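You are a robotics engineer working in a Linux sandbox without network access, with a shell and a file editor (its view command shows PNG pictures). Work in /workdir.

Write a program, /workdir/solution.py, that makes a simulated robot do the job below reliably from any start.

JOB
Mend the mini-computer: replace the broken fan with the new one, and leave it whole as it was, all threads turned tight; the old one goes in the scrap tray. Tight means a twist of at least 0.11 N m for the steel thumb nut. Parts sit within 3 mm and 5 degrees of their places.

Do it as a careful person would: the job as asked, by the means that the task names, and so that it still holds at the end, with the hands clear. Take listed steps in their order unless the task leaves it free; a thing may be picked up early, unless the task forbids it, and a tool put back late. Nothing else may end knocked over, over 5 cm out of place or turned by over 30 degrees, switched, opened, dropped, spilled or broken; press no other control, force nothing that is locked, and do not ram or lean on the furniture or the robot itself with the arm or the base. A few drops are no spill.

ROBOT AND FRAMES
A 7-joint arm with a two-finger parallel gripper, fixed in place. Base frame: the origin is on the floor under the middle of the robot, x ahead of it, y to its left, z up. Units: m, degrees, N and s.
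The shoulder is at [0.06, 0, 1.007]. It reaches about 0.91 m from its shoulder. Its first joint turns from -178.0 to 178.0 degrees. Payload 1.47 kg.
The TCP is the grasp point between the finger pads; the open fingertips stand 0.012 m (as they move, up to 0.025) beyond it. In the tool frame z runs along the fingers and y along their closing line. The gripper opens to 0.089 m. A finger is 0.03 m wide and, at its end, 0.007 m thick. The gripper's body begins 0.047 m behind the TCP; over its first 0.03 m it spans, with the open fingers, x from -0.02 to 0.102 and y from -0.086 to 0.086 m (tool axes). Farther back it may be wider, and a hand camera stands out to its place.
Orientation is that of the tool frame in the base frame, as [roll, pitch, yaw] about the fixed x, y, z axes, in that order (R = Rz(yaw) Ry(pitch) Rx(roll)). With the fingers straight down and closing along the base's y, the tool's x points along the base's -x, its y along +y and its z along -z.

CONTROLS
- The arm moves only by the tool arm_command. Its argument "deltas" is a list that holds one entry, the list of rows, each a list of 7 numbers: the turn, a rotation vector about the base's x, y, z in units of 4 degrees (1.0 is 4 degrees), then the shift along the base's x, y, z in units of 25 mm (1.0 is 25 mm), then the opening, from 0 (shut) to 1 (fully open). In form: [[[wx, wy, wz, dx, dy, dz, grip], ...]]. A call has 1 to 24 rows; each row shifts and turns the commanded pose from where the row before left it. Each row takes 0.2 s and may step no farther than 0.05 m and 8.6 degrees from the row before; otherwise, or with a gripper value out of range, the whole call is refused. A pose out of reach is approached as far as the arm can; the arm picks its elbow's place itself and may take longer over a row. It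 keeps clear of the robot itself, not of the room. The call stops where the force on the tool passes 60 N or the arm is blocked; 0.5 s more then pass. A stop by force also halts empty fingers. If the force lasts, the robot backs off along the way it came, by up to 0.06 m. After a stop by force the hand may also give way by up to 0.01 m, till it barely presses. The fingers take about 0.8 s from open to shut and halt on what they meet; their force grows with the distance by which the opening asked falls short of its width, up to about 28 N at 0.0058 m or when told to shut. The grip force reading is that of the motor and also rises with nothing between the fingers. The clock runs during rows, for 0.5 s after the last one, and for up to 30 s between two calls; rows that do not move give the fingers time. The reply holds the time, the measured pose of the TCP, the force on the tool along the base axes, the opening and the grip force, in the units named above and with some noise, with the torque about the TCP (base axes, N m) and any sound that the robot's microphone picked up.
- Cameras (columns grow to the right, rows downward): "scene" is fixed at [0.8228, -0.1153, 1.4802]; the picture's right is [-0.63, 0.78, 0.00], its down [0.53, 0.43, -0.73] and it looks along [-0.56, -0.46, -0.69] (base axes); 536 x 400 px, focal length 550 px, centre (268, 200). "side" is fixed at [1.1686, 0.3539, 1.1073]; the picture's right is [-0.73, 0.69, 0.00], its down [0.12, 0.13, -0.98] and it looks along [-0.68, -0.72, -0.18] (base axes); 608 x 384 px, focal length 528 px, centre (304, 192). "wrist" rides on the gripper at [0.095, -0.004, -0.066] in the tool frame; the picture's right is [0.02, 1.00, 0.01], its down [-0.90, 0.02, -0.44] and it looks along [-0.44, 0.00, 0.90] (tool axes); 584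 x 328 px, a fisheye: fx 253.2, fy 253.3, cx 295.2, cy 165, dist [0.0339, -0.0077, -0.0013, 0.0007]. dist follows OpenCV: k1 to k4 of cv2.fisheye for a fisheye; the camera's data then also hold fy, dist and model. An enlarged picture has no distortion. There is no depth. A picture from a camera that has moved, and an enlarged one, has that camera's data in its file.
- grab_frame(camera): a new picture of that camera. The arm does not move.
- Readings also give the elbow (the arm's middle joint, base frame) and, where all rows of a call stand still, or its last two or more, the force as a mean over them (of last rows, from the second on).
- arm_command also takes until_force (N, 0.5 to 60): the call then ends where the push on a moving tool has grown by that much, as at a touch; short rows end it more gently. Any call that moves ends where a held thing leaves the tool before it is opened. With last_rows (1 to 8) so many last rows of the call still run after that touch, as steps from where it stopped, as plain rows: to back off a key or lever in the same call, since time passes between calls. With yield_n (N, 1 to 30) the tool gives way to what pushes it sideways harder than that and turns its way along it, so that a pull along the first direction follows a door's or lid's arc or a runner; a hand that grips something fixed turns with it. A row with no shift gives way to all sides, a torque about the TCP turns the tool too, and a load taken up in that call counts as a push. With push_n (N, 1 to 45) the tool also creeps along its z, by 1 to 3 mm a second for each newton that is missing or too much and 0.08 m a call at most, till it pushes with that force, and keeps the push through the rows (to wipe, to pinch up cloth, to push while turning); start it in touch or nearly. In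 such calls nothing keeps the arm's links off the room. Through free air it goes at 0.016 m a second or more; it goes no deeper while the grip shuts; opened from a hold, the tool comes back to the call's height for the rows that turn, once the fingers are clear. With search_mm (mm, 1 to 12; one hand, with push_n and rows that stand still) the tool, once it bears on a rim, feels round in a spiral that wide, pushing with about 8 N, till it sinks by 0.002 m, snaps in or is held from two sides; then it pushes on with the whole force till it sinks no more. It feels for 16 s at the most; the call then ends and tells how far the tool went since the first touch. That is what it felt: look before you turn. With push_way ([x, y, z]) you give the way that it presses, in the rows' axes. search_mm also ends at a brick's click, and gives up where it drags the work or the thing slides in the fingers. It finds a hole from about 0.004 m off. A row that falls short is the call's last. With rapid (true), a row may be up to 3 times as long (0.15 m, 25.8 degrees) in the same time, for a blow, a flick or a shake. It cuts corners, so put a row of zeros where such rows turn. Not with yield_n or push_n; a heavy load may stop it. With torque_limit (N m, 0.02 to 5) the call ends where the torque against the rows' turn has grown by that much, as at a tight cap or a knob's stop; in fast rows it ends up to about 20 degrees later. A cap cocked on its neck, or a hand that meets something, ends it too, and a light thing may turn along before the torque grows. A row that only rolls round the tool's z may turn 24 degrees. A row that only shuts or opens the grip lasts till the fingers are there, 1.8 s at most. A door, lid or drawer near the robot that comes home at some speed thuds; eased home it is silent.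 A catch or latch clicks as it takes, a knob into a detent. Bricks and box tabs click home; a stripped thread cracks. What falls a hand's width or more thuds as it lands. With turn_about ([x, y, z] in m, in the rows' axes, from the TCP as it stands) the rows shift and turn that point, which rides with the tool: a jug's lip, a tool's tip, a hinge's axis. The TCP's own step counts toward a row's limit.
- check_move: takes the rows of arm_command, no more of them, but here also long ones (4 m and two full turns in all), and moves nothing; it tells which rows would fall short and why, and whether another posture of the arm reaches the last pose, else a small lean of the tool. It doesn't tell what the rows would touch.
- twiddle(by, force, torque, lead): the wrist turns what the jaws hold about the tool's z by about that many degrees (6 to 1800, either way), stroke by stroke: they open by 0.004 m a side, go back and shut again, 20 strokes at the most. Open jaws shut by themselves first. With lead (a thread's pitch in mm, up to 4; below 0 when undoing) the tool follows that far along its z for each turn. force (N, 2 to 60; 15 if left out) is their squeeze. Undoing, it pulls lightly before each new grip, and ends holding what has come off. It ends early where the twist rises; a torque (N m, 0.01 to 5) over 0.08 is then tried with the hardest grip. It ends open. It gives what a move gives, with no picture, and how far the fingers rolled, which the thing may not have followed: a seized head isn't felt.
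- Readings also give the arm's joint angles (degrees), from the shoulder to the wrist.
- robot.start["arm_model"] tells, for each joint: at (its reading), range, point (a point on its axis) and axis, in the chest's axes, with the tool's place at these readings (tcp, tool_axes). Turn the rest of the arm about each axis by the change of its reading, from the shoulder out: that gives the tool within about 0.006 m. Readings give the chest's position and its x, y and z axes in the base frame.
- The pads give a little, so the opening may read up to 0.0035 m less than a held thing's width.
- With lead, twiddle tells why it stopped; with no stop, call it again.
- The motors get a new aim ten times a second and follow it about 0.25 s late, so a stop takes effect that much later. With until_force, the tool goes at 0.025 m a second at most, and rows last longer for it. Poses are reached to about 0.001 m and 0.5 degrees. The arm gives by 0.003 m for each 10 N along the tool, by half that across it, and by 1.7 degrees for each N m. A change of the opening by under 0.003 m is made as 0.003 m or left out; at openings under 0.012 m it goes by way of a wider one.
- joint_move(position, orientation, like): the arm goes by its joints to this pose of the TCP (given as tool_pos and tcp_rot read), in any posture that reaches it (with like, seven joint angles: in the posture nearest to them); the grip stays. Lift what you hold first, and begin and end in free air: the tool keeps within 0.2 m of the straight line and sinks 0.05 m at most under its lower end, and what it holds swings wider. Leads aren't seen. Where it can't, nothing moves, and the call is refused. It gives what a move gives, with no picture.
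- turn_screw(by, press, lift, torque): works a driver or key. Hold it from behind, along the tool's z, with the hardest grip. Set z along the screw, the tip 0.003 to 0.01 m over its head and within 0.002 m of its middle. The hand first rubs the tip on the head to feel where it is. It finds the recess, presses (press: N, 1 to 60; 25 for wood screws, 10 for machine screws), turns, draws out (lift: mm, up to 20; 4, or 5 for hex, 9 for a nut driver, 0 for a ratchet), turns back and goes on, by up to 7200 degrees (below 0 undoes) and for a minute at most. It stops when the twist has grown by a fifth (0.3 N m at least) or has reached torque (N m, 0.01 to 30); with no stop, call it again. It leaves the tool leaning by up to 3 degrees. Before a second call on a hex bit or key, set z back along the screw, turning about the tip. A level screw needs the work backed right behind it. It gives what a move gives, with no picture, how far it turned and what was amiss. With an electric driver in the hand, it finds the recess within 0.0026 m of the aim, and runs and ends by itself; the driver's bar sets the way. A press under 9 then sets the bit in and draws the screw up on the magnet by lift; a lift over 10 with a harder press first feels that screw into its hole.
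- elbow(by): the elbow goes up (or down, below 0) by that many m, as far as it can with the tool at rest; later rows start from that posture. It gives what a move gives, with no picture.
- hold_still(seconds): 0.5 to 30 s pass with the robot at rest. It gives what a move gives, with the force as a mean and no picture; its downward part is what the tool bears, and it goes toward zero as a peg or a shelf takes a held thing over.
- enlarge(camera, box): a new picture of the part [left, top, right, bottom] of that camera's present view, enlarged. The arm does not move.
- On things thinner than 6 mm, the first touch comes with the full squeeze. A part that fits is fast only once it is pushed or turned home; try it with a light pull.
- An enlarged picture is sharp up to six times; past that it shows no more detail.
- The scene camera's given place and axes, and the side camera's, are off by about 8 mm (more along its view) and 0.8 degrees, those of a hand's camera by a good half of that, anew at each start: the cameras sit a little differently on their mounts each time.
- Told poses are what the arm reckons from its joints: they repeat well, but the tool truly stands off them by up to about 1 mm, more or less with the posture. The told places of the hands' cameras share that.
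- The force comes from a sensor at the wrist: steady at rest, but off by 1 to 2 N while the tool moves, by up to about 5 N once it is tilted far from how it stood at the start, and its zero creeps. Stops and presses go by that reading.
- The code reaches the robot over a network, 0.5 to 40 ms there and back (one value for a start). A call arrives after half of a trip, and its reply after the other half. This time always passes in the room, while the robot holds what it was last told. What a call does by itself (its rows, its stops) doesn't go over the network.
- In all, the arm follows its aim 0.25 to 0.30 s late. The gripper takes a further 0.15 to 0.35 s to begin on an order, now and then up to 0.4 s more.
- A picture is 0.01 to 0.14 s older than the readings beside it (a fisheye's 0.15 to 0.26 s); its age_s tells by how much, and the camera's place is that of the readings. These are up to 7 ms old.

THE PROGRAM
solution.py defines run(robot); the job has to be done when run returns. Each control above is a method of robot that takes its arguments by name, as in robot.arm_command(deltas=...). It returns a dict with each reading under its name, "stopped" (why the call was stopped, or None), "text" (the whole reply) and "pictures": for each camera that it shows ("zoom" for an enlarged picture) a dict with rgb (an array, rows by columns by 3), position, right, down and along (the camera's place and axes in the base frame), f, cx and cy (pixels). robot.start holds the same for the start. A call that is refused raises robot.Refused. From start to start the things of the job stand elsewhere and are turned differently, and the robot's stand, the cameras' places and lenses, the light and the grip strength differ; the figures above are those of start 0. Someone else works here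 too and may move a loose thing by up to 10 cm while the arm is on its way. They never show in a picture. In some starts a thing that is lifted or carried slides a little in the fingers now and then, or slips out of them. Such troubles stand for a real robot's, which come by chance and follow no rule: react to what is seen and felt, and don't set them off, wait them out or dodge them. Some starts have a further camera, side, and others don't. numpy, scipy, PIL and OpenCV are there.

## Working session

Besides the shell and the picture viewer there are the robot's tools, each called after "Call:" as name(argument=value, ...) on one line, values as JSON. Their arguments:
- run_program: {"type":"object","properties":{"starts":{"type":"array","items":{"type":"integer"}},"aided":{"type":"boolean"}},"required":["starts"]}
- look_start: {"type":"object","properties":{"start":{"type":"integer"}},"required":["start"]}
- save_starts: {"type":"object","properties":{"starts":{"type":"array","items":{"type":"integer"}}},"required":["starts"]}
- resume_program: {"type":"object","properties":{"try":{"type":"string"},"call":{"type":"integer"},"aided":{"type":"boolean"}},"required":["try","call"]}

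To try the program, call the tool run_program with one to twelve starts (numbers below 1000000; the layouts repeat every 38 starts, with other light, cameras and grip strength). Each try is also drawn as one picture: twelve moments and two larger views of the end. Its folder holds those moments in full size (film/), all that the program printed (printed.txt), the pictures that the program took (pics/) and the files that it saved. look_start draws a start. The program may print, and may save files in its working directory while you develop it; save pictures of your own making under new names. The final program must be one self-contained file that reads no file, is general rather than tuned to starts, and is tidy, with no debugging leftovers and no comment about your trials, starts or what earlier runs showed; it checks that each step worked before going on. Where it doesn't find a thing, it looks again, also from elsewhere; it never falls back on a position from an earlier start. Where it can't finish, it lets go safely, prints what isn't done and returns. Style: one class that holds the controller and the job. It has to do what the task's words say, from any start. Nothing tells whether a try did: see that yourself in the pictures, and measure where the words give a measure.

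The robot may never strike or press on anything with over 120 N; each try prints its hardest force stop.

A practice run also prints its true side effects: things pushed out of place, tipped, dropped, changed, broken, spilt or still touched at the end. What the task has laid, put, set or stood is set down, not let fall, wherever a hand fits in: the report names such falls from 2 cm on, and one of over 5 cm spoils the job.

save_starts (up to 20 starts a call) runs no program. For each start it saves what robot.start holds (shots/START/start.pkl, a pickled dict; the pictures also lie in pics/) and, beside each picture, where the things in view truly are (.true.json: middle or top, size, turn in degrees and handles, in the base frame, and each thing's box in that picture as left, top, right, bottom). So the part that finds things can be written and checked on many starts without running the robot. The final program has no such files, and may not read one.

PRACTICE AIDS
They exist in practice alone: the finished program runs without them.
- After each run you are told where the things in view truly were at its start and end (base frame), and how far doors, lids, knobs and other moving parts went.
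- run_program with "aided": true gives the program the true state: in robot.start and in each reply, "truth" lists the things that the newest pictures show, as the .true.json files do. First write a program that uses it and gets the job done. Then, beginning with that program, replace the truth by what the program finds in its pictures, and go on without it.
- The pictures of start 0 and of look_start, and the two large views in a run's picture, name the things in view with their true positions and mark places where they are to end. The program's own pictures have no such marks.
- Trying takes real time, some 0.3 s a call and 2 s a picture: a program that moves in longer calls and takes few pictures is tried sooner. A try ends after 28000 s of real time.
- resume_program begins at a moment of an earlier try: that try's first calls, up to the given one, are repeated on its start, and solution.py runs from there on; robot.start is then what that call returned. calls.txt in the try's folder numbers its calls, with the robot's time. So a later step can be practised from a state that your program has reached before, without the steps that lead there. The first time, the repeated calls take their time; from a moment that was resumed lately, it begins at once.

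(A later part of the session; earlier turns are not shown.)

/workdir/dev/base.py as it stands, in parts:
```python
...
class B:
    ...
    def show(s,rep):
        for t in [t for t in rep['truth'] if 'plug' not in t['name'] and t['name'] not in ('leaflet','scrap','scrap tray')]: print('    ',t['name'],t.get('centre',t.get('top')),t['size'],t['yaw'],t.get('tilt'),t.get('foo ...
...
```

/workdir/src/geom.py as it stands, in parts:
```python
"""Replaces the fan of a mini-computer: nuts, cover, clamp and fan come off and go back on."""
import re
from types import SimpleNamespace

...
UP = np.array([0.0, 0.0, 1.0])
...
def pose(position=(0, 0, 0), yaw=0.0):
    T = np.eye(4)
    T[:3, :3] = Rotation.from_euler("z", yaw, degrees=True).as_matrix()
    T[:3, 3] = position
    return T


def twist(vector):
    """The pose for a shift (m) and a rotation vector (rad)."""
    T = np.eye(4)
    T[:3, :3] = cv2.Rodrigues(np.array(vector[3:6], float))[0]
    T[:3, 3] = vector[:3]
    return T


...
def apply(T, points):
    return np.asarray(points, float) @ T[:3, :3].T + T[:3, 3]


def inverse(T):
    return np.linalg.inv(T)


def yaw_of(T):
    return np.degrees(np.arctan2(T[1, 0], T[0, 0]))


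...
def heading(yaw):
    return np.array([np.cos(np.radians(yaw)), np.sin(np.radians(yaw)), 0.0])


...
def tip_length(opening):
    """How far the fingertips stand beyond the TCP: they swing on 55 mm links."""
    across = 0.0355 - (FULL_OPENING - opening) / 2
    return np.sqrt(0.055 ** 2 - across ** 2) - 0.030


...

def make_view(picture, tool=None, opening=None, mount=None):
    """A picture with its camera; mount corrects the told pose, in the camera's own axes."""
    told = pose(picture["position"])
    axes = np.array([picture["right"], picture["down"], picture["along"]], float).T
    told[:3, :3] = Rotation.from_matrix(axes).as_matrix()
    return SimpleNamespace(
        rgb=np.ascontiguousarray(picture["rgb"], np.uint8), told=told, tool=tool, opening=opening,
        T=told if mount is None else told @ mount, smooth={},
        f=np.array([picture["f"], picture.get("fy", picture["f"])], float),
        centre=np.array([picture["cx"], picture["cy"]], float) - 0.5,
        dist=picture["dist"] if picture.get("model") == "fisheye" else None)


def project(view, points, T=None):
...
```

View /workdir/v/a.png

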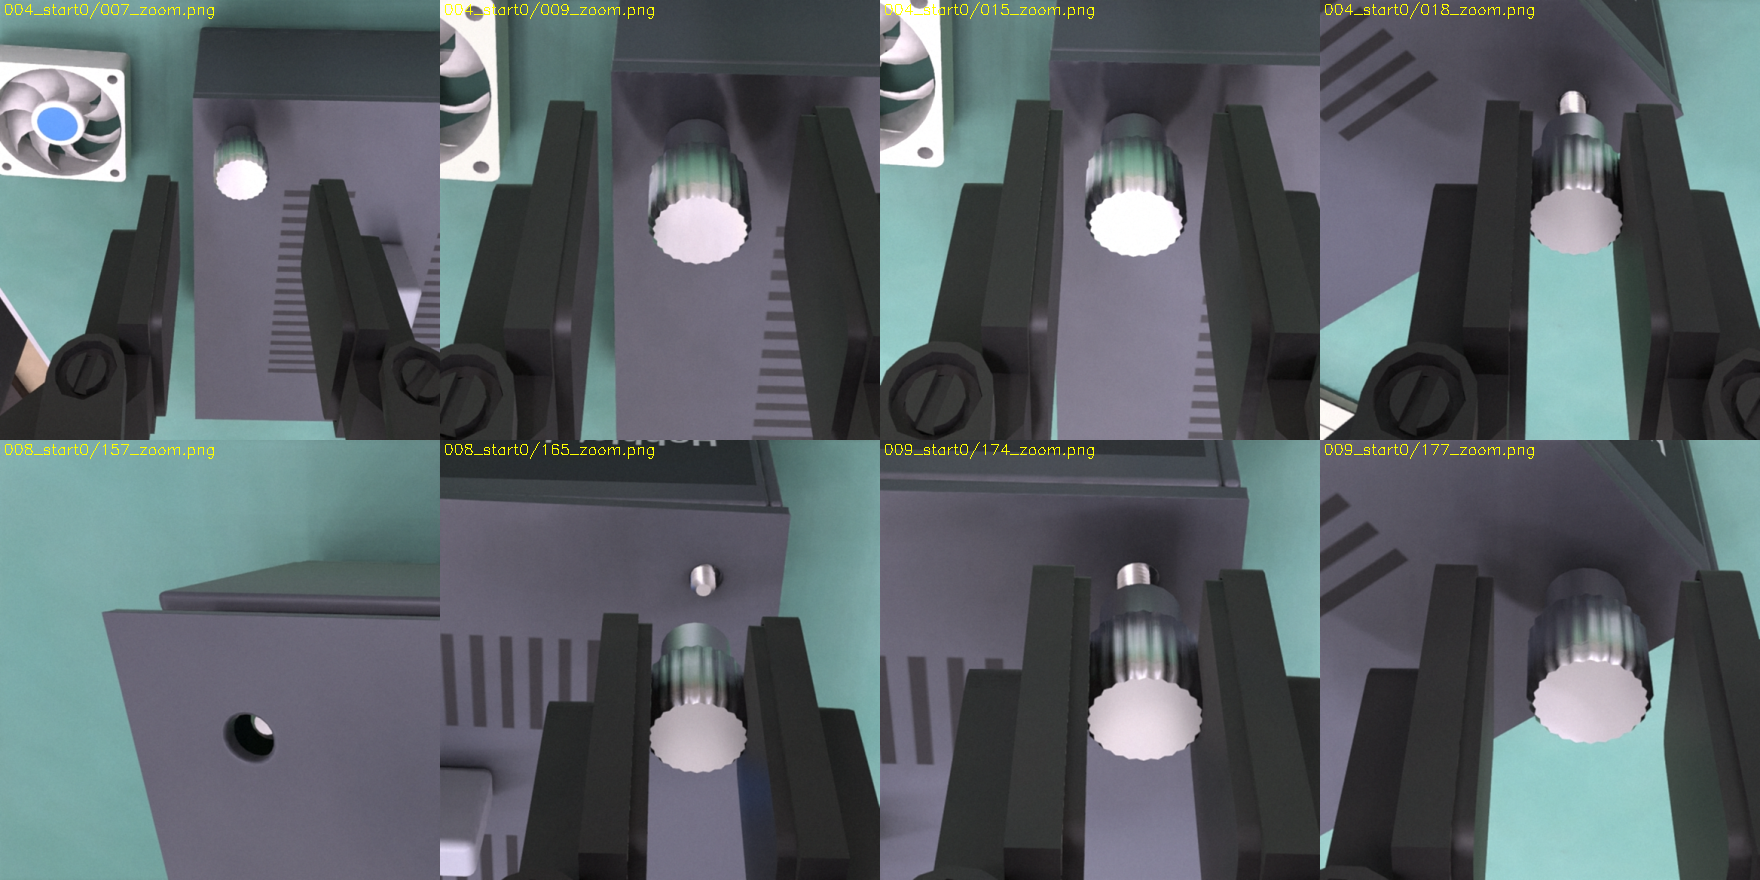

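```bash
cd /workdir && cat > dev/data.py <<'E'
import glob, json, pickle, os, sys, time
def load_src(*names):
    for n in names: exec(compile(open(f'/workdir/src/{n}.py').read(),n,'exec'),globals())
load_src('geom')
def picture(f):
    d=json.load(open(f[:-4]+'.json')); d['rgb']=cv2.imread(f)[:,:,::-1]; return d
def survey(s,run='012'):
    d=f'/workdir/runs/{run}_start{s}'; meta=pickle.load(open(d+'/meta.pkl','rb'))
    fs=[f for f in sorted(glob.glob(d+'/pics/*.png')) if '/000_' not in f]
    out=[]
    for m,f in zip(meta,fs):
        v=make_view(picture(f),m['tool'],m['w']); v.tag=m['tag']; v.truth=m['truth']; v.meta=m; v.file=f; out.append(v)
    return out
def truth(vs,name):
    for v in vs:
        r=[t for t in v.truth if t['name']==name]
        if len(r)==(2 if 'nut' in name else 1): return r if 'nut' in name else r[0]
def rect(v,T,hx,hy,res):
    xs=np.arange(-hx,hx,res)+res/2; ys=np.arange(hy,-hy,-res)-res/2
    X,Y=np.meshgrid(xs,ys); px=project(v,apply(T,np.dstack([X,Y,0*X]))).astype(np.float32)
    return cv2.remap(v.rgb,px[...,0],px[...,1],cv2.INTER_CUBIC)
def ticks(im,hx,hy,res,step=0.01):
    im=np.ascontiguousarray(im[:,:,::-1])
    for k in range(-20,21):
        c=int(round((k*step+hx)/res)); r=int(round((hy-k*step)/res))
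        cv2.line(im,(c,0),(c,12),(0,255,255)); cv2.putText(im,str(round(k*step*1000)),(c-8,24),0,0.4,(0,255,255))
        cv2.line(im,(0,r),(12,r),(0,255,255)); cv2.putText(im,str(round(k*step*1000)),(14,r+4),0,0.4,(0,255,255))
        for j in range(-20,21): cv2.circle(im,(c,int(round((hy-j*step)/res))),1,(0,255,255),-1)
    return im
STARTS=[0,1,2,3,9,15,17,20,29,31,32,34]
E
cat > /tmp/a.py <<'E'
exec(open('/workdir/dev/data.py').read())
ims=[]
for s in (0,9,31,32):
    vs=survey(s); c=truth(vs,'vented cover'); k=c['size'][0]/0.18
    T=pose([*c['centre'][:2],c['foot_top_z'][0]+0.003],c['yaw']-180)@np.diag([k,k,1,1])
    ims.append(ticks(rect(vs[3],T,0.1,0.085,0.00025),0.1,0.085,0.00025))
cv2.imwrite('v/a.png',np.vstack([np.hstack(ims[:2]),np.hstack(ims[2:])]))
for s in STARTS:
    vs=survey(s); c=truth(vs,'vented cover'); m=truth(vs,'mini computer'); n=truth(vs,'steel thumb nut'); f=truth(vs,'new fan'); t=truth(vs,'scrap tray')
    print(s,c['size'],c['foot_top_z'],m['size'],m['foot_top_z'],[x['foot_top_z'] for x in n],f['size'],f['foot_top_z'],t['size'],vs[7].meta['touch'][2])
E
python /tmp/a.py
```

```text
0 [0.161, 0.134, 0.023] [0.778, 0.801] [0.161, 0.134, 0.061] [0.725, 0.786] [[0.782, 0.8], [0.781, 0.799]] [0.054, 0.054, 0.014] [0.725, 0.739] [0.119, 0.119, 0.022] 0.8056
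1 [0.187, 0.156, 0.027] [0.809, 0.836] [0.187, 0.156, 0.071] [0.747, 0.818] [[0.812, 0.833], [0.812, 0.833]] [0.062, 0.062, 0.017] [0.747, 0.763] [0.133, 0.133, 0.027] 0.8367
2 [0.169, 0.14, 0.025] [0.741, 0.766] [0.169, 0.14, 0.066] [0.683, 0.749] [[0.744, 0.764], [0.744, 0.764]] [0.056, 0.056, 0.016] [0.683, 0.699] [0.125, 0.125, 0.026] 0.7686
3 [0.178, 0.148, 0.021] [0.729, 0.751] [0.178, 0.148, 0.057] [0.679, 0.736] [[0.732, 0.749], [0.732, 0.749]] [0.059, 0.059, 0.013] [0.679, 0.692] [0.122, 0.122, 0.025] 0.7559
9 [0.18, 0.15, 0.023] [0.831, 0.854] [0.18, 0.15, 0.062] [0.776, 0.838] [[0.833, 0.852], [0.833, 0.852]] [0.06, 0.06, 0.015] [0.776, 0.791] [0.126, 0.126, 0.026] 0.8577
15 [0.16, 0.133, 0.022] [0.81, 0.832] [0.16, 0.133, 0.058] [0.76, 0.817] [[0.813, 0.83], [0.813, 0.83]] [0.053, 0.053, 0.014] [0.76, 0.773] [0.128, 0.128, 0.023] 0.8372
17 [0.201, 0.167, 0.024] [0.776, 0.8] [0.201, 0.167, 0.064] [0.72, 0.784] [[0.78, 0.799], [0.78, 0.799]] [0.067, 0.067, 0.015] [0.72, 0.735] [0.122, 0.122, 0.024] 0.8036
20 [0.177, 0.148, 0.022] [0.771, 0.793] [0.177, 0.148, 0.059] [0.719, 0.778] [[0.774, 0.791], [0.773, 0.791]] [0.059, 0.059, 0.014] [0.719, 0.732] [0.114, 0.114, 0.024] 0.7969
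29 [0.207, 0.173, 0.027] [0.823, 0.85] [0.207, 0.173, 0.071] [0.761, 0.832] [[0.827, 0.848], [0.827, 0.848]] [0.069, 0.069, 0.017] [0.761, 0.778] [0.138, 0.138, 0.028] 0.8514
31 [0.17, 0.141, 0.024] [0.718, 0.741] [0.17, 0.141, 0.063] [0.662, 0.726] [[0.722, 0.74], [0.722, 0.741]] [0.057, 0.057, 0.015] [0.662, 0.677] [0.116, 0.116, 0.024] 0.7451
32 [0.178, 0.148, 0.027] [0.887, 0.913] [0.178, 0.148, 0.071] [0.825, 0.895] [[0.89, 0.911], [0.89, 0.911]] [0.059, 0.059, 0.017] [0.825, 0.841] [0.12, 0.12, 0.028] 0.9142
34 [0.188, 0.157, 0.023] [0.795, 0.818] [0.188, 0.157, 0.061] [0.742, 0.803] [[0.798, 0.816], [0.798, 0.816]] [0.063, 0.063, 0.014] [0.742, 0.756] [0.128, 0.128, 0.024] 0.8225
```

View /workdir/v/a.png

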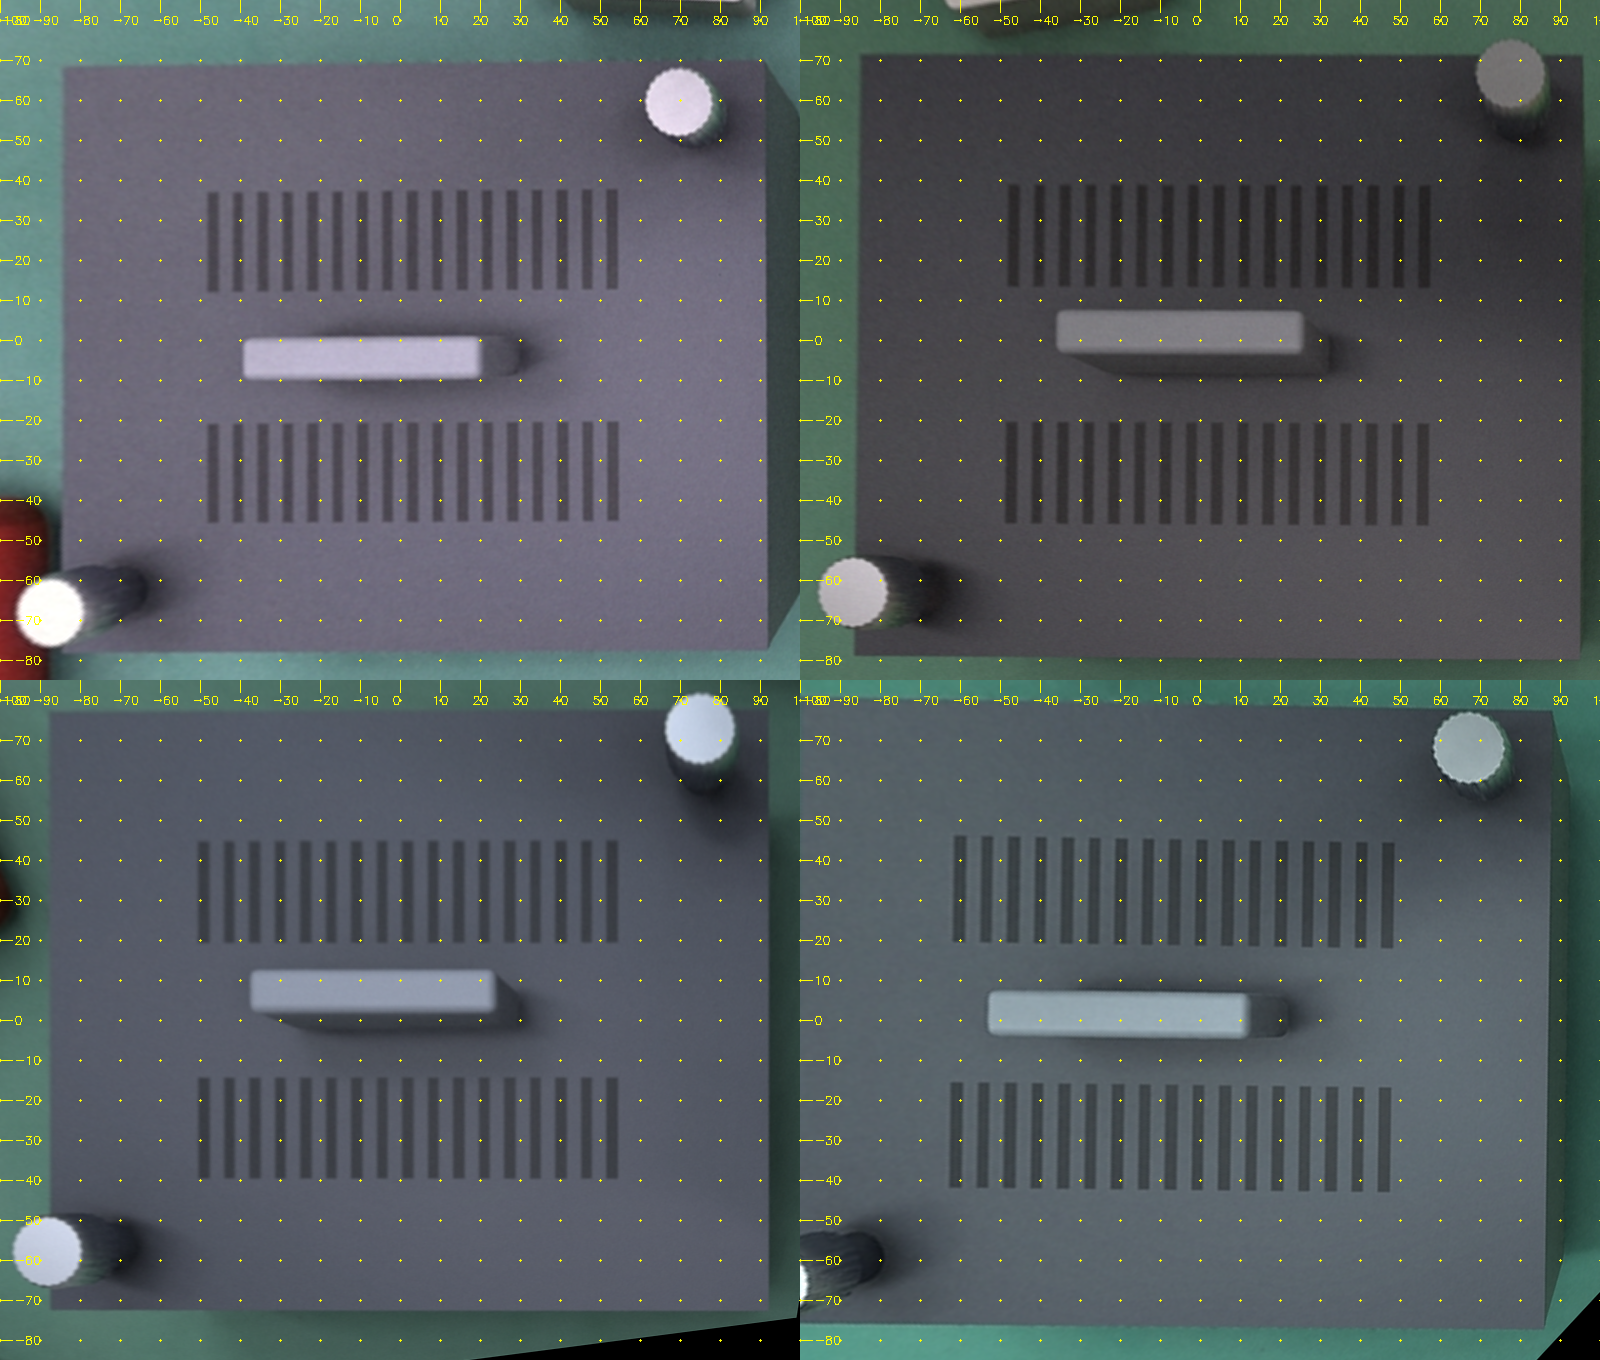

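```bash
cd /workdir && cat >> dev/data.py <<'E'
def old(run,n):
    f=glob.glob(f'/workdir/runs/{run}_start0/pic{n:02d}*.pkl')[0]; d=pickle.load(open(f,'rb'))
    T=pose(d['p']); T[:3,:3]=d['R']; v=make_view(d['pic'],T,0.089); v.truth=d['truth']; v.file=f; return v
E
cat > src/edges.py <<'E'


# ---------------------------------------------------------------- edge models
# A shape has a row for each sample of its edges: point, outward normal, cue, side, rounding.
# The cue tells how the inside differs from the outside. With side NEAR or FAR the sample
# counts only where the wall under it is turned towards the camera, or away from it.

ANY, BRIGHT, DARK, BLUE, WARM = range(5)
CUES = np.array([[0, 0, 0], [-1, -1, -1], [1, 1, 1], [0, 3, -3], [-3, 3, 0]], np.float32) / 3
NEAR, FAR = 1, -1


def edge(points, normals, z, cue, side=0, rounding=0.0):
    rest = np.tile([0.0, cue, side, rounding], (len(points), 1))
    return np.column_stack([points, np.full(len(points), z), normals, rest])


def circle(centre, radius, count, *how):
    angles = (np.arange(count) + 0.5) * 2 * np.pi / count
    normals = np.column_stack([np.cos(angles), np.sin(angles)])
    return edge(np.asarray(centre) + radius * normals, normals, *how)


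def rectangle(centre, half, corner, step, *how):
    """The four sides of a rectangle, short of its corners."""
    sides = []
    for normal in np.array([[1.0, 0], [0, 1], [-1, 0], [0, -1]]):
        along = np.abs(normal[::-1])
        length = 2 * (along @ half - corner)
        count = max(1, round(length / step))
        spread = ((np.arange(count) + 0.5) / count - 0.5) * length
        points = centre + normal * half + spread[:, None] * along
        sides.append(edge(points, np.tile(normal, (count, 1)), *how))
    return np.vstack(sides)


def block(centre, half):
    """A box, as the map from the cube of side two."""
    return pose(centre) @ np.diag([*half, 1.0])


def hand_blocks(opening):
    """The fingers, their links, the gripper's body and the camera, in the tool frame."""
    tip = tip_length(opening)
    blocks = [block((0, 0, -0.09), (0.02, opening / 2 + 0.042, 0.043))]
    for side in (1, -1):
        for thickness, back in ((0.008, 0.0), (0.014, 0.015), (0.026, 0.032)):
            centre = (0, side * (opening + thickness) / 2, (tip - back - 0.05) / 2)
            blocks.append(block(centre, (0.016, thickness / 2, (tip - back + 0.05) / 2)))
    return blocks


def hidden(eye, points, blocks):
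    """Which of the points lie behind one of the boxes."""
    result = np.zeros(len(points), bool)
    for box in blocks:
        to_cube = inverse(box)
        start = apply(to_cube, eye)
        way = apply(to_cube, points) - start + 1e-12
        a, b = (-1 - start) / way, (1 - start) / way
        enter, leave = np.minimum(a, b).max(axis=1), np.maximum(a, b).min(axis=1)
        result |= (enter < leave) & (enter > 0) & (enter < 0.995)
    return result


def colours_at(view, pixels, blur):
    blur = round(max(blur, 0.8), 1)
    if blur not in view.smooth:
        view.smooth[blur] = cv2.GaussianBlur(view.rgb.astype(np.float32), (0, 0), blur)
    return cv2.remap(view.smooth[blur], pixels.astype(np.float32), None, cv2.INTER_LINEAR,
                     borderMode=cv2.BORDER_REPLICATE)


def in_picture(view, pixels):
    return np.all((pixels > 3) & (pixels < np.array(view.rgb.shape[1::-1]) - 4), axis=-1)


def in_sight(view, thing, T, camera):
    """The edge samples of a thing at pose T that the view can show."""
    points, eye = apply(T, thing.shape[:, :3]), camera[:3, 3]
    facing = np.sum(thing.shape[:, 3:6] @ T[:3, :3].T * (eye - points), axis=1)
    keep = (thing.shape[:, 7] * facing >= 0) & in_picture(view, project(view, points, camera))
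    return thing.shape[keep & ~hidden(eye, points, view.blocks + [T @ b for b in thing.raised])]


def find_edges(view, shape, T, camera, reach):
    """Looks along each sample's normal, as far as reach (m), for the edge in the picture."""
    points = apply(T, shape[:, :3])
    pixels = project(view, points, camera)
    outward, along = (project(view, apply(T, shape[:, :3] + 1e-4 * way), camera) - pixels
                      for way in (shape[:, 3:6], np.cross(UP, shape[:, 3:6])))
    across = along[:, ::-1] * [1, -1] / (np.linalg.norm(along, axis=1, keepdims=True) + 1e-12)
    across *= np.sign(np.sum(across * outward, axis=1, keepdims=True))
    per_metre = view.f[0] / ((points - camera[:3, 3]) @ camera[:3, 2])
    limit = max(2.0, reach * np.median(per_metre))
    steps = np.arange(-np.ceil(limit) - 2, np.ceil(limit) + 3)
    rounded = shape[:, 8] * per_metre
    line = pixels[:, None] + (rounded[:, None] + steps)[..., None] * across[:, None]
    profile = colours_at(view, line, 0.00015 * np.median(per_metre))
    slope = np.linalg.norm(profile[:, 2:] - profile[:, :-2], axis=2)
    change = np.log((profile[:, 4:] + 8) / (profile[:, :-4] + 8))
    cue = shape[:, 6].astype(int)
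    contrast = np.where((cue == ANY)[:, None], np.abs(change).max(axis=2),
                        np.einsum("nkc,nc->nk", change, CUES[cue]))
    before, peak, after = slope[:, :-2], slope[:, 1:-1], slope[:, 2:]
    merit = np.sqrt(np.clip(contrast - 0.04, 0, 0.4)) * np.exp(-(steps[2:-2] / limit) ** 2)
    merit *= (peak > before) & (peak >= after)
    best = np.arange(len(shape)), merit.argmax(axis=1)
    bend = np.minimum(before[best] - 2 * peak[best] + after[best], -1e-6)
    offset = steps[2:-2][best[1]] + np.clip(0.5 * (before[best] - after[best]) / bend, -0.5, 0.5)
    found = merit[best] > 0
    return SimpleNamespace(points=shape[found, :3], across=across[found], limit=limit,
                           pixels=(pixels + offset[:, None] * across)[found],
                           close=np.maximum(0.9, 0.0003 * per_metre[found]))


def fit(views, thing, T, doubt, reaches=(0.003, 0.0015, 0.0008, 0.0006), scale=0.0, mount=None):
    """Lays a thing's edges on those in the pictures, starting from pose T.

    doubt tells how far T may be off along and about the thing's axes (m, degrees); scale and
    mount tell the same of its size and of the camera's pose. Zero keeps a value as it is.
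    The quality is the share of the edges in sight that were found where they belong.
    """
    units = np.array([1, 1, 1, *np.radians([1, 1, 1])])
    spread = np.array([*(doubt * units), scale, *(np.zeros(6) if mount is None else mount * units)])
    free = np.flatnonzero(spread)
    values = np.zeros(len(free))

    def unpack(values):
        x = np.zeros(13)
        x[free] = values * spread[free]
        return T @ twist(x[:6]), 1 + x[6], twist(x[7:])

    def placed(values):
        where, size, change = unpack(values)
        return where @ np.diag([size, size, 1, 1]), change

    def misses(values, marks):
        where, change = placed(values)
        return np.concatenate([
            np.sum((project(view, apply(where, m.points), view.T @ change) - m.pixels) * m.across, 1)
            for view, m in marks])

    quality = count = 0
    for reach in reaches:
        where, change = placed(values)
        sights = [(view, in_sight(view, thing, where, view.T @ change)) for view in views]
        marks = [(view, find_edges(view, shape, where, view.T @ change, reach))
                 for view, shape in sights if len(shape)]
        count, sizes = sum(len(shape) for _, shape in sights), [len(m.points) for _, m in marks]
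        if sum(sizes) < 12:
            quality = 0
            break
        limit = np.repeat([m.limit for _, m in marks], sizes)
        trust = np.repeat([200 / max(size, 50) for size in sizes], sizes)
        for share in (0.6, 0.3, 0.2):
            miss = misses(values, marks)
            slopes = np.column_stack([(misses(values + 1e-3 * step, marks) - miss) / 1e-3
                                      for step in np.eye(len(free))])
            weighted = slopes.T * trust / (1 + (miss / (share * limit)) ** 2)
            values = values - np.linalg.solve(weighted @ slopes + np.eye(len(free)),
                                              weighted @ miss + values)
        close = np.concatenate([m.close for _, m in marks])
        quality = np.sum(np.abs(misses(values, marks)) < close) / count
    where, size, change = unpack(values)
    return SimpleNamespace(T=where, scale=size, mount=change, quality=quality,
                           seen=count / len(views) / len(thing.shape))


def plan_grid(centre, count, cell):
    """Level points around a centre; the first index runs along x, the second along y."""
    x, y = np.mgrid[-count:count + 1, -count:count + 1] * cell
    return np.stack([x, y, 0 * x], axis=-1) + centre


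def search(view, thing, T, radius, turns, scales=(1.0,), keep=1):
    """The level poses within radius of T at which the picture best shows the thing's top face."""
    face = thing.shape[np.abs(thing.shape[:, 2] - thing.face) < 1e-6]
    face = face[face[:, 7] != NEAR]
    face = face[np.linspace(0, len(face) - 1, min(len(face), 150)).astype(int)]
    centre = T[:3, 3] + UP * thing.face
    pixel = np.linalg.norm(centre - view.T[:3, 3]) / view.f[0]
    cell = max(thing.cell, 0.7 * pixel)
    inner = int(radius / cell) + 1
    rim = int(np.linalg.norm(face[:, :2], axis=1).max() * max(scales) / cell) + 2
    grid = plan_grid(centre, inner + rim, cell)
    pixels = project(view, grid)
    plan = np.log(colours_at(view, pixels, 0.5 * cell / pixel) + 8)
    gx, gy = (g * in_picture(view, pixels)[..., None] for g in np.gradient(plan, axis=(0, 1)))

    @lru_cache(maxsize=None)
    def response(cue, sector):
        c, s = heading(sector * 22.5)[:2].astype(np.float32)
        across, along = gx * c + gy * s, gy * c - gx * s
        if cue == ANY:
            value = np.abs(across).max(axis=2) - np.abs(along).max(axis=2)
        else:
            value = across @ CUES[cue] - np.abs(along @ CUES[cue])
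        value = np.clip((value - 0.01) / 0.05, 0, 1)
        return 0.3 * value + 0.7 * cv2.dilate(value, np.ones((3, 3), np.uint8))

    size = 2 * inner + 1
    choices = [(yaw_of(T) + turn, scale) for turn in turns for scale in scales]
    best, which = np.zeros((size, size), np.float32), np.zeros((size, size), int)
    for index, (yaw, scale) in enumerate(choices):
        corners = np.rint(apply(pose(yaw=yaw), face[:, :3])[:, :2] * scale / cell).astype(int) + rim
        sectors = np.rint((np.degrees(np.arctan2(face[:, 4], face[:, 3])) + yaw) / 22.5) % 16
        total = np.zeros_like(best)
        for (i, j), cue, sector in zip(corners, face[:, 6].astype(int), sectors):
            total += response(cue, sector)[i:i + size, j:j + size]
        which[total > best] = index
        best = np.maximum(best, total)
    results = []
    for _ in range(keep):
        i, j = np.unravel_index(best.argmax(), best.shape)
        yaw, scale = choices[which[i, j]]
        results.append(SimpleNamespace(T=pose(grid[i + rim, j + rim] - UP * thing.face, yaw),
                                       scale=scale, score=best[i, j] / len(face)))
        best[max(0, i - rim):i + rim, max(0, j - rim):j + rim] = 0
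    return results
E
python - <<'E'
s=open('/workdir/src/geom.py').read()
s=s.replace("import re\n","from functools import lru_cache\n")
s=s.replace('''def make_view(picture, tool=None, opening=None, mount=None):
    """A picture with its camera; mount corrects the told pose, in the camera's own axes."""''','''def make_view(picture, correction=np.eye(4), blocks=()):
    """A picture with its camera's corrected pose, and the boxes that stand in its way."""''')
s=s.replace('''rgb=np.ascontiguousarray(picture["rgb"], np.uint8), told=told, tool=tool, opening=opening,
        T=told if mount is None else told @ mount, smooth={},''','''rgb=np.ascontiguousarray(picture["rgb"], np.uint8), smooth={},
        T=told @ correction, blocks=list(blocks),''')
open('/workdir/src/geom.py','w').write(s)
s=open('/workdir/dev/data.py').read()
s=s.replace("load_src('geom')","load_src('geom','scene0','edges')")
s=s.replace("v=make_view(picture(f),m['tool'],m['w']);","v=make_view(picture(f),blocks=[m['tool']@b for b in hand_blocks(m['w'])]); v.tool=m['tool'];")
s=s.replace("v=make_view(d['pic'],T,0.089);","v=make_view(d['pic']); v.tool=T;")
s+='''
def draw(v,thing,T,k=1,crop=None,im=None):
    if im is None: im=cv2.resize(np.ascontiguousarray(v.rgb[:,:,::-1]),None,fx=k,fy=k,interpolation=cv2.INTER_CUBIC)
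    sh=in_sight(v,thing,T,v.T)
    if len(sh):
        px=project(v,apply(T,sh[:,:3]))
        m=find_edges(v,sh,T,v.T,0.0006); miss=np.sum((project(v,apply(T,m.points))-m.pixels)*m.across,1); good={tuple(p) for p in m.points[np.abs(miss)<m.close]}
        for p,q in zip(px,sh): cv2.circle(im,tuple(np.rint(((p+0.5)*k-0.5)*8).astype(int)),10,(0,255,255) if tuple(q[:3]) in good else (0,0,255),-1,cv2.LINE_AA,3)
        if crop:
            c=(px.min(0)+px.max(0))/2*k; r=(px.max(0)-px.min(0)).max()*k*crop/2
            im=cv2.getRectSubPix(im,(int(2*r),int(2*r)),tuple(map(float,c)))
    return im
def sheet(ims,cols,w,out='/workdir/v/a.png',labels=None):
    ims=[cv2.resize(i,(w,int(w*i.shape[0]/i.shape[1])),interpolation=cv2.INTER_AREA) for i in ims]; h=max(i.shape[0] for i in ims)
    ims=[np.pad(i,((0,h-i.shape[0]),(0,0),(0,0))) for i in ims]
    for i,l in zip(ims,labels or []): cv2.putText(i,l,(3,14),0,0.5,(255,0,255),1)
    while len(ims)%cols: ims.append(ims[0]*0)
    cv2.imwrite(out,np.vstack([np.hstack(ims[i:i+cols]) for i in range(0,len(ims),cols)]))
np.set_printoptions(precision=2,suppress=True,linewidth=200)
def vec(T): return np.r_[T[:3,3]*1000,Rotation.from_matrix(T[:3,:3]).as_rotvec(degrees=True)]
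'''
open('/workdir/dev/data.py','w').write(s)
E
cat > /tmp/a.py <<'E'
exec(open('/workdir/dev/data.py').read())
def cover(s,slots=True):
    sh=[rectangle((0,0),np.array([.09,.075])*s,.002,.005,0,ANY,FAR),rectangle((0,0),np.array([.09,.075])*s,.002,.01,0,BRIGHT,NEAR)]
    if slots: sh+=[rectangle((i*.0064*s,j*.02975*s),np.array([.00145,.01275])*s,.001,.008,0,DARK) for i in range(-8,9) for j in (1,-1)]
    return SimpleNamespace(shape=np.vstack(sh),face=0,cell=0.0012 if slots else 0.0025,raised=[block((0,0,.011),(.029*s,.006*s,.012))]+[block((k*.0745*s,k*.059*s,.01),(.009*s,.009*s,.011)) for k in (1,-1)])
M={}
for s in STARTS:
    t0=time.time(); vs=survey(s); c=truth(vs,'vented cover'); k=c['size'][0]/0.18; z=vs[7].meta['touch'][2]-0.0245
    T=pose([*c['centre'][:2],z],c['yaw']-180); cal=vs[2:7]
    r=fit(cal,cover(k,False),T,np.array([.01,.01,.0002,.1,.1,3]),(0.012,.008,.004,.002),0.05,np.array([.005]*3+[.5]*3))
    for v in vs: v.T=v.T@r.mount
    k2=k*r.scale; r2=fit(cal,cover(k2),r.T,np.array([.01,.01,.0002,.1,.1,3]),(.0015,.001,.0006),0.05,np.array([.005]*3+[.5]*3))
    for v in vs: v.T=v.T@r2.mount
    k2*=r2.scale; M[s]=(r.mount@r2.mount,r2.T,k2)
    print(s,'q %.2f %.2f'%(r.quality,r2.quality),'mount',vec(M[s][0]),'err',vec(inverse(T)@r2.T),'ds %.1f'%((k2-k)*180),'%.1fs'%(time.time()-t0))
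    print('     ',*[vec(inverse(r2.T)@fit([v],cover(k2),r2.T,np.array([.01]*3+[3]*3),(.001,.0006)).T) for v in cal[:4]])
pickle.dump(M,open('/tmp/M.pkl','wb'))
sheet([draw(v,cover(k2),r2.T) for v in cal[:3]],3,584)
E
python /tmp/a.py
```

```text
0 q 0.99 0.98 mount [-0.57  0.95 -3.57 -0.83 -0.17  0.37] err [ 0.99 -0.04  0.92 -0.04 -0.07 -0.23] ds -0.5 0.2s
      [-0.01 -0.14  0.15 -0.07  0.03  0.04] [-0.28  0.02 -0.27 -0.01  0.04 -0.09] [ 0.09 -0.07  0.04 -0.06  0.26  0.1 ] [ 0.01  0.15  0.04  0.09  0.02 -0.04]
1 q 0.99 0.98 mount [ 4.95 -0.13 -4.2  -0.8   0.18 -0.42] err [-0.32  0.34  1.11 -0.11  0.11 -0.79] ds -0.3 0.2s
      [-0.03 -0.1  -0.08  0.08  0.04  0.04] [-0.22  0.18 -0.03 -0.09  0.03 -0.06] [ 0.19  0.07 -0.16  0.03  0.23  0.11] [ 0.07  0.09  0.14  0.05 -0.08 -0.01]
2 q 0.94 0.94 mount [-3.22  0.51 -6.7  -0.3   0.65 -0.1 ] err [ 0.52  0.17  0.1  -0.08  0.03  0.32] ds -0.5 0.2s
      [-0.09  0.05  0.31  0.17  0.12  0.05] [ 0.14 -0.23 -0.06  0.16  0.36 -0.05] [ 0.03  0.12  0.16 -0.29  0.31  0.14] [-0.2  -0.16 -0.35 -0.05  0.08 -0.06]
3 q 0.94 0.95 mount [-3.12 -1.09  5.66 -0.25  0.3  -0.7 ] err [ 0.21  0.16  1.19 -0.13  0.07  1.04] ds -1.8 0.2s
      [-0.11 -0.04 -0.02  0.1   0.01  0.04] [ 0.01  0.09  0.1   0.25  0.28 -0.15] [ 0.12  0.29  0.01 -0.23  0.06  0.07] [ 0.05 -0.12 -0.06  0.1  -0.1  -0.06]
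9 q 0.89 0.89 mount [ 1.94  1.39  6.01 -0.35  0.87 -0.54] err [-0.28  0.19  2.03 -0.16 -0.04  0.54] ds -1.7 0.2s
      [-0.44 -0.21  1.03  0.01  0.24  0.03] [ 0.12  0.11  0.33  0.24  0.14 -0.04] [ 0.2   0.09 -0.03 -0.42  0.22  0.04] [ 0.01 -0.16 -0.05  0.09 -0.07 -0.08]
15 q 1.00 0.97 mount [ 2.38 -3.89  1.46 -0.27 -0.31  0.04] err [ 0.82  0.89  0.54 -0.05 -0.05 -0.03] ds 0.2 0.2s
      [-0.04 -0.15  0.21 -0.03  0.18  0.05] [-0.06  0.15  0.03  0.02  0.01 -0.06] [ 0.07  0.2  -0.03 -0.23  0.03  0.03] [ 0.07 -0.25  0.24  0.22 -0.22 -0.04]
17 q 0.99 0.97 mount [ 3.73 -5.15  6.7  -0.41 -0.66  0.07] err [ 0.22 -0.85  0.73  0.03 -0.09 -0.25] ds -1.2 0.2s
      [-0.06  0.02  0.49 -0.18  0.01  0.02] [-0.44 -0.01 -0.48  0.02 -0.09 -0.05] [ 0.1   0.   -0.   -0.03  0.17  0.07] [ 0.1  -0.12 -0.11  0.15  0.   -0.05]
20 q 1.00 0.98 mount [  0.15  -0.26 -11.    -0.32  -0.28   0.17] err [-0.2   0.17  0.99  0.01 -0.    0.03] ds -0.8 0.2s
      [ 0.09 -0.07 -0.05 -0.26  0.13  0.04] [-0.11 -0.09  0.01  0.01 -0.08 -0.04] [ 0.01  0.04  0.12 -0.15  0.06  0.03] [-0.03  0.15  0.17  0.33 -0.1  -0.05]
29 q 0.94 0.86 mount [ 1.25  3.7   6.74  0.06 -0.35  0.02] err [-1.4  -1.38  0.66 -0.15  0.08  0.41] ds -0.8 0.2s
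      [ 0.03  0.03  0.29 -0.23  0.04 -0.01] [ 0.21 -0.3   0.63 -0.15 -0.21 -0.05] [ 0.06 -0.03  0.01 -0.08  0.1   0.03] [-0.46 -0.09 -0.62  0.13  0.07 -0.11]
31 q 0.76 0.85 mount [ 0.77 -0.55 -0.6   0.44  0.11  0.38] err [ 0.28 -0.27  0.37 -0.15 -0.07 -0.18] ds 0.3 0.2s
      [-0.34 -0.32  1.32 -0.02  0.37  0.06] [-0.02  0.02  0.2  -0.41 -0.16  0.07] [ 0.23  0.54 -1.06 -0.    0.2  -0.01] [ 0.19  0.02  0.49  0.41 -0.17 -0.06]
32 q 0.99 0.97 mount [ 0.03 -2.72  3.7   0.45 -0.75 -0.15] err [-0.47  0.68  1.44 -0.02  0.05 -0.81] ds 0.7 0.2s
      [ 0.04  0.01 -0.32  0.05  0.04  0.06] [-0.16  0.02 -0.05  0.03 -0.1  -0.08] [0.1  0.03 0.02 0.03 0.15 0.1 ] [ 0.13 -0.07  0.44  0.2  -0.13 -0.06]
34 q 0.98 0.98 mount [ 1.32 -7.43 -5.29  0.59  0.65  0.1 ] err [-0.21  0.1   0.6  -0.04  0.08  0.22] ds -0.2 0.2s
      [-0.05 -0.17  0.24 -0.08  0.12  0.05] [ 0.1   0.06  0.3  -0.06 -0.09  0.02] [ 0.09  0.28 -0.22 -0.07  0.1   0.05] [ 0.03 -0.13  0.17  0.21 -0.19 -0.08]
```

```bash
cd /workdir && ls runs/00[6789]_start0/*.pkl | tr '\n' ' '; cat > /tmp/a.py <<'E'
exec(open('/workdir/dev/data.py').read())
M=pickle.load(open('/tmp/M.pkl','rb')); ims=[]
def tr(v,name): return [t for t in v.truth if t['name']==name][0]
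vs=survey(1); v=vs[8]; v.T=v.T@M[1][0]; f=tr(v,'new fan'); k=0.187/0.18
T=pose([*f['centre'][:2],f['foot_top_z'][1]+0.001],f['yaw'])@np.diag([k,k,1,1]); a=ticks(rect(v,T,0.04,0.04,0.000125),0.04,0.04,0.000125,0.005)
k=0.895
v=old('007',4); v.T=v.T@M[0][0]; f=tr(v,'broken fan'); T=pose([*f['centre'][:2],f['foot_top_z'][1]+0.001],f['yaw']-180)@np.diag([k,k,1,1]); b=ticks(rect(v,T,0.04,0.04,0.000125),0.04,0.04,0.000125,0.005)
v=old('007',3); v.T=v.T@M[0][0]; f=tr(v,'blue fan clamp'); print(f); T=pose([*f['centre'][:2],f['foot_top_z'][0]+0.004],f['yaw']-180)@np.diag([k,k,1,1]); c=ticks(rect(v,T,0.064,0.016,0.0001),0.064,0.016,0.0001,0.005)
print(apply(inverse(T),v.T[:3,3]))
cv2.imwrite('v/a.png',np.vstack([np.hstack([a,b])[:,:1280],c[:,:1280]]))
E
python /tmp/a.py
```

```text
runs/006_start0/pic01.pkl runs/006_start0/pic02.pkl runs/006_start0/pic03.pkl runs/006_start0/pic04.pkl runs/006_start0/pic05.pkl runs/006_start0/pic06.pkl runs/006_start0/pic07.pkl runs/007_start0/pic01.pkl runs/007_start0/pic02.pkl runs/007_start0/pic03.pkl runs/007_start0/pic04.pkl runs/007_start0/pic05.pkl runs/007_start0/pic06.pkl runs/007_start0/pic07.pkl runs/007_start0/pic08.pkl runs/007_start0/pic09.pkl runs/008_start0/pic01.pkl runs/008_start0/pic02.pkl runs/008_start0/pic03.pkl runs/008_start0/pic04.pkl runs/008_start0/pic05.pkl runs/008_start0/pic06.pkl runs/008_start0/pic07.pkl runs/008_start0/pic08.pkl runs/008_start0/pic09.pkl runs/008_start0/pic10.pkl runs/008_start0/pic11.pkl runs/008_start0/pic12.pkl runs/009_start0/pic01.pkl runs/009_start0/pic02.pkl runs/009_start0/pic03.pkl runs/009_start0/pic04.pkl runs/009_start0/pic05.pkl runs/009_start0/pic06.pkl runs/009_start0/pic07.pkl runs/009_start0/pic08.pkl runs/009_start0/pic09.pkl {'name': 'blue fan clamp', 'centre': [0.191, -0.43, 0.733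], 'size': [0.1, 0.014, 0.015], 'yaw': 163.0, 'tilt': 0, 'foot_top_z': [0.725, 0.74]}
[0.1  0.01 0.19]
```

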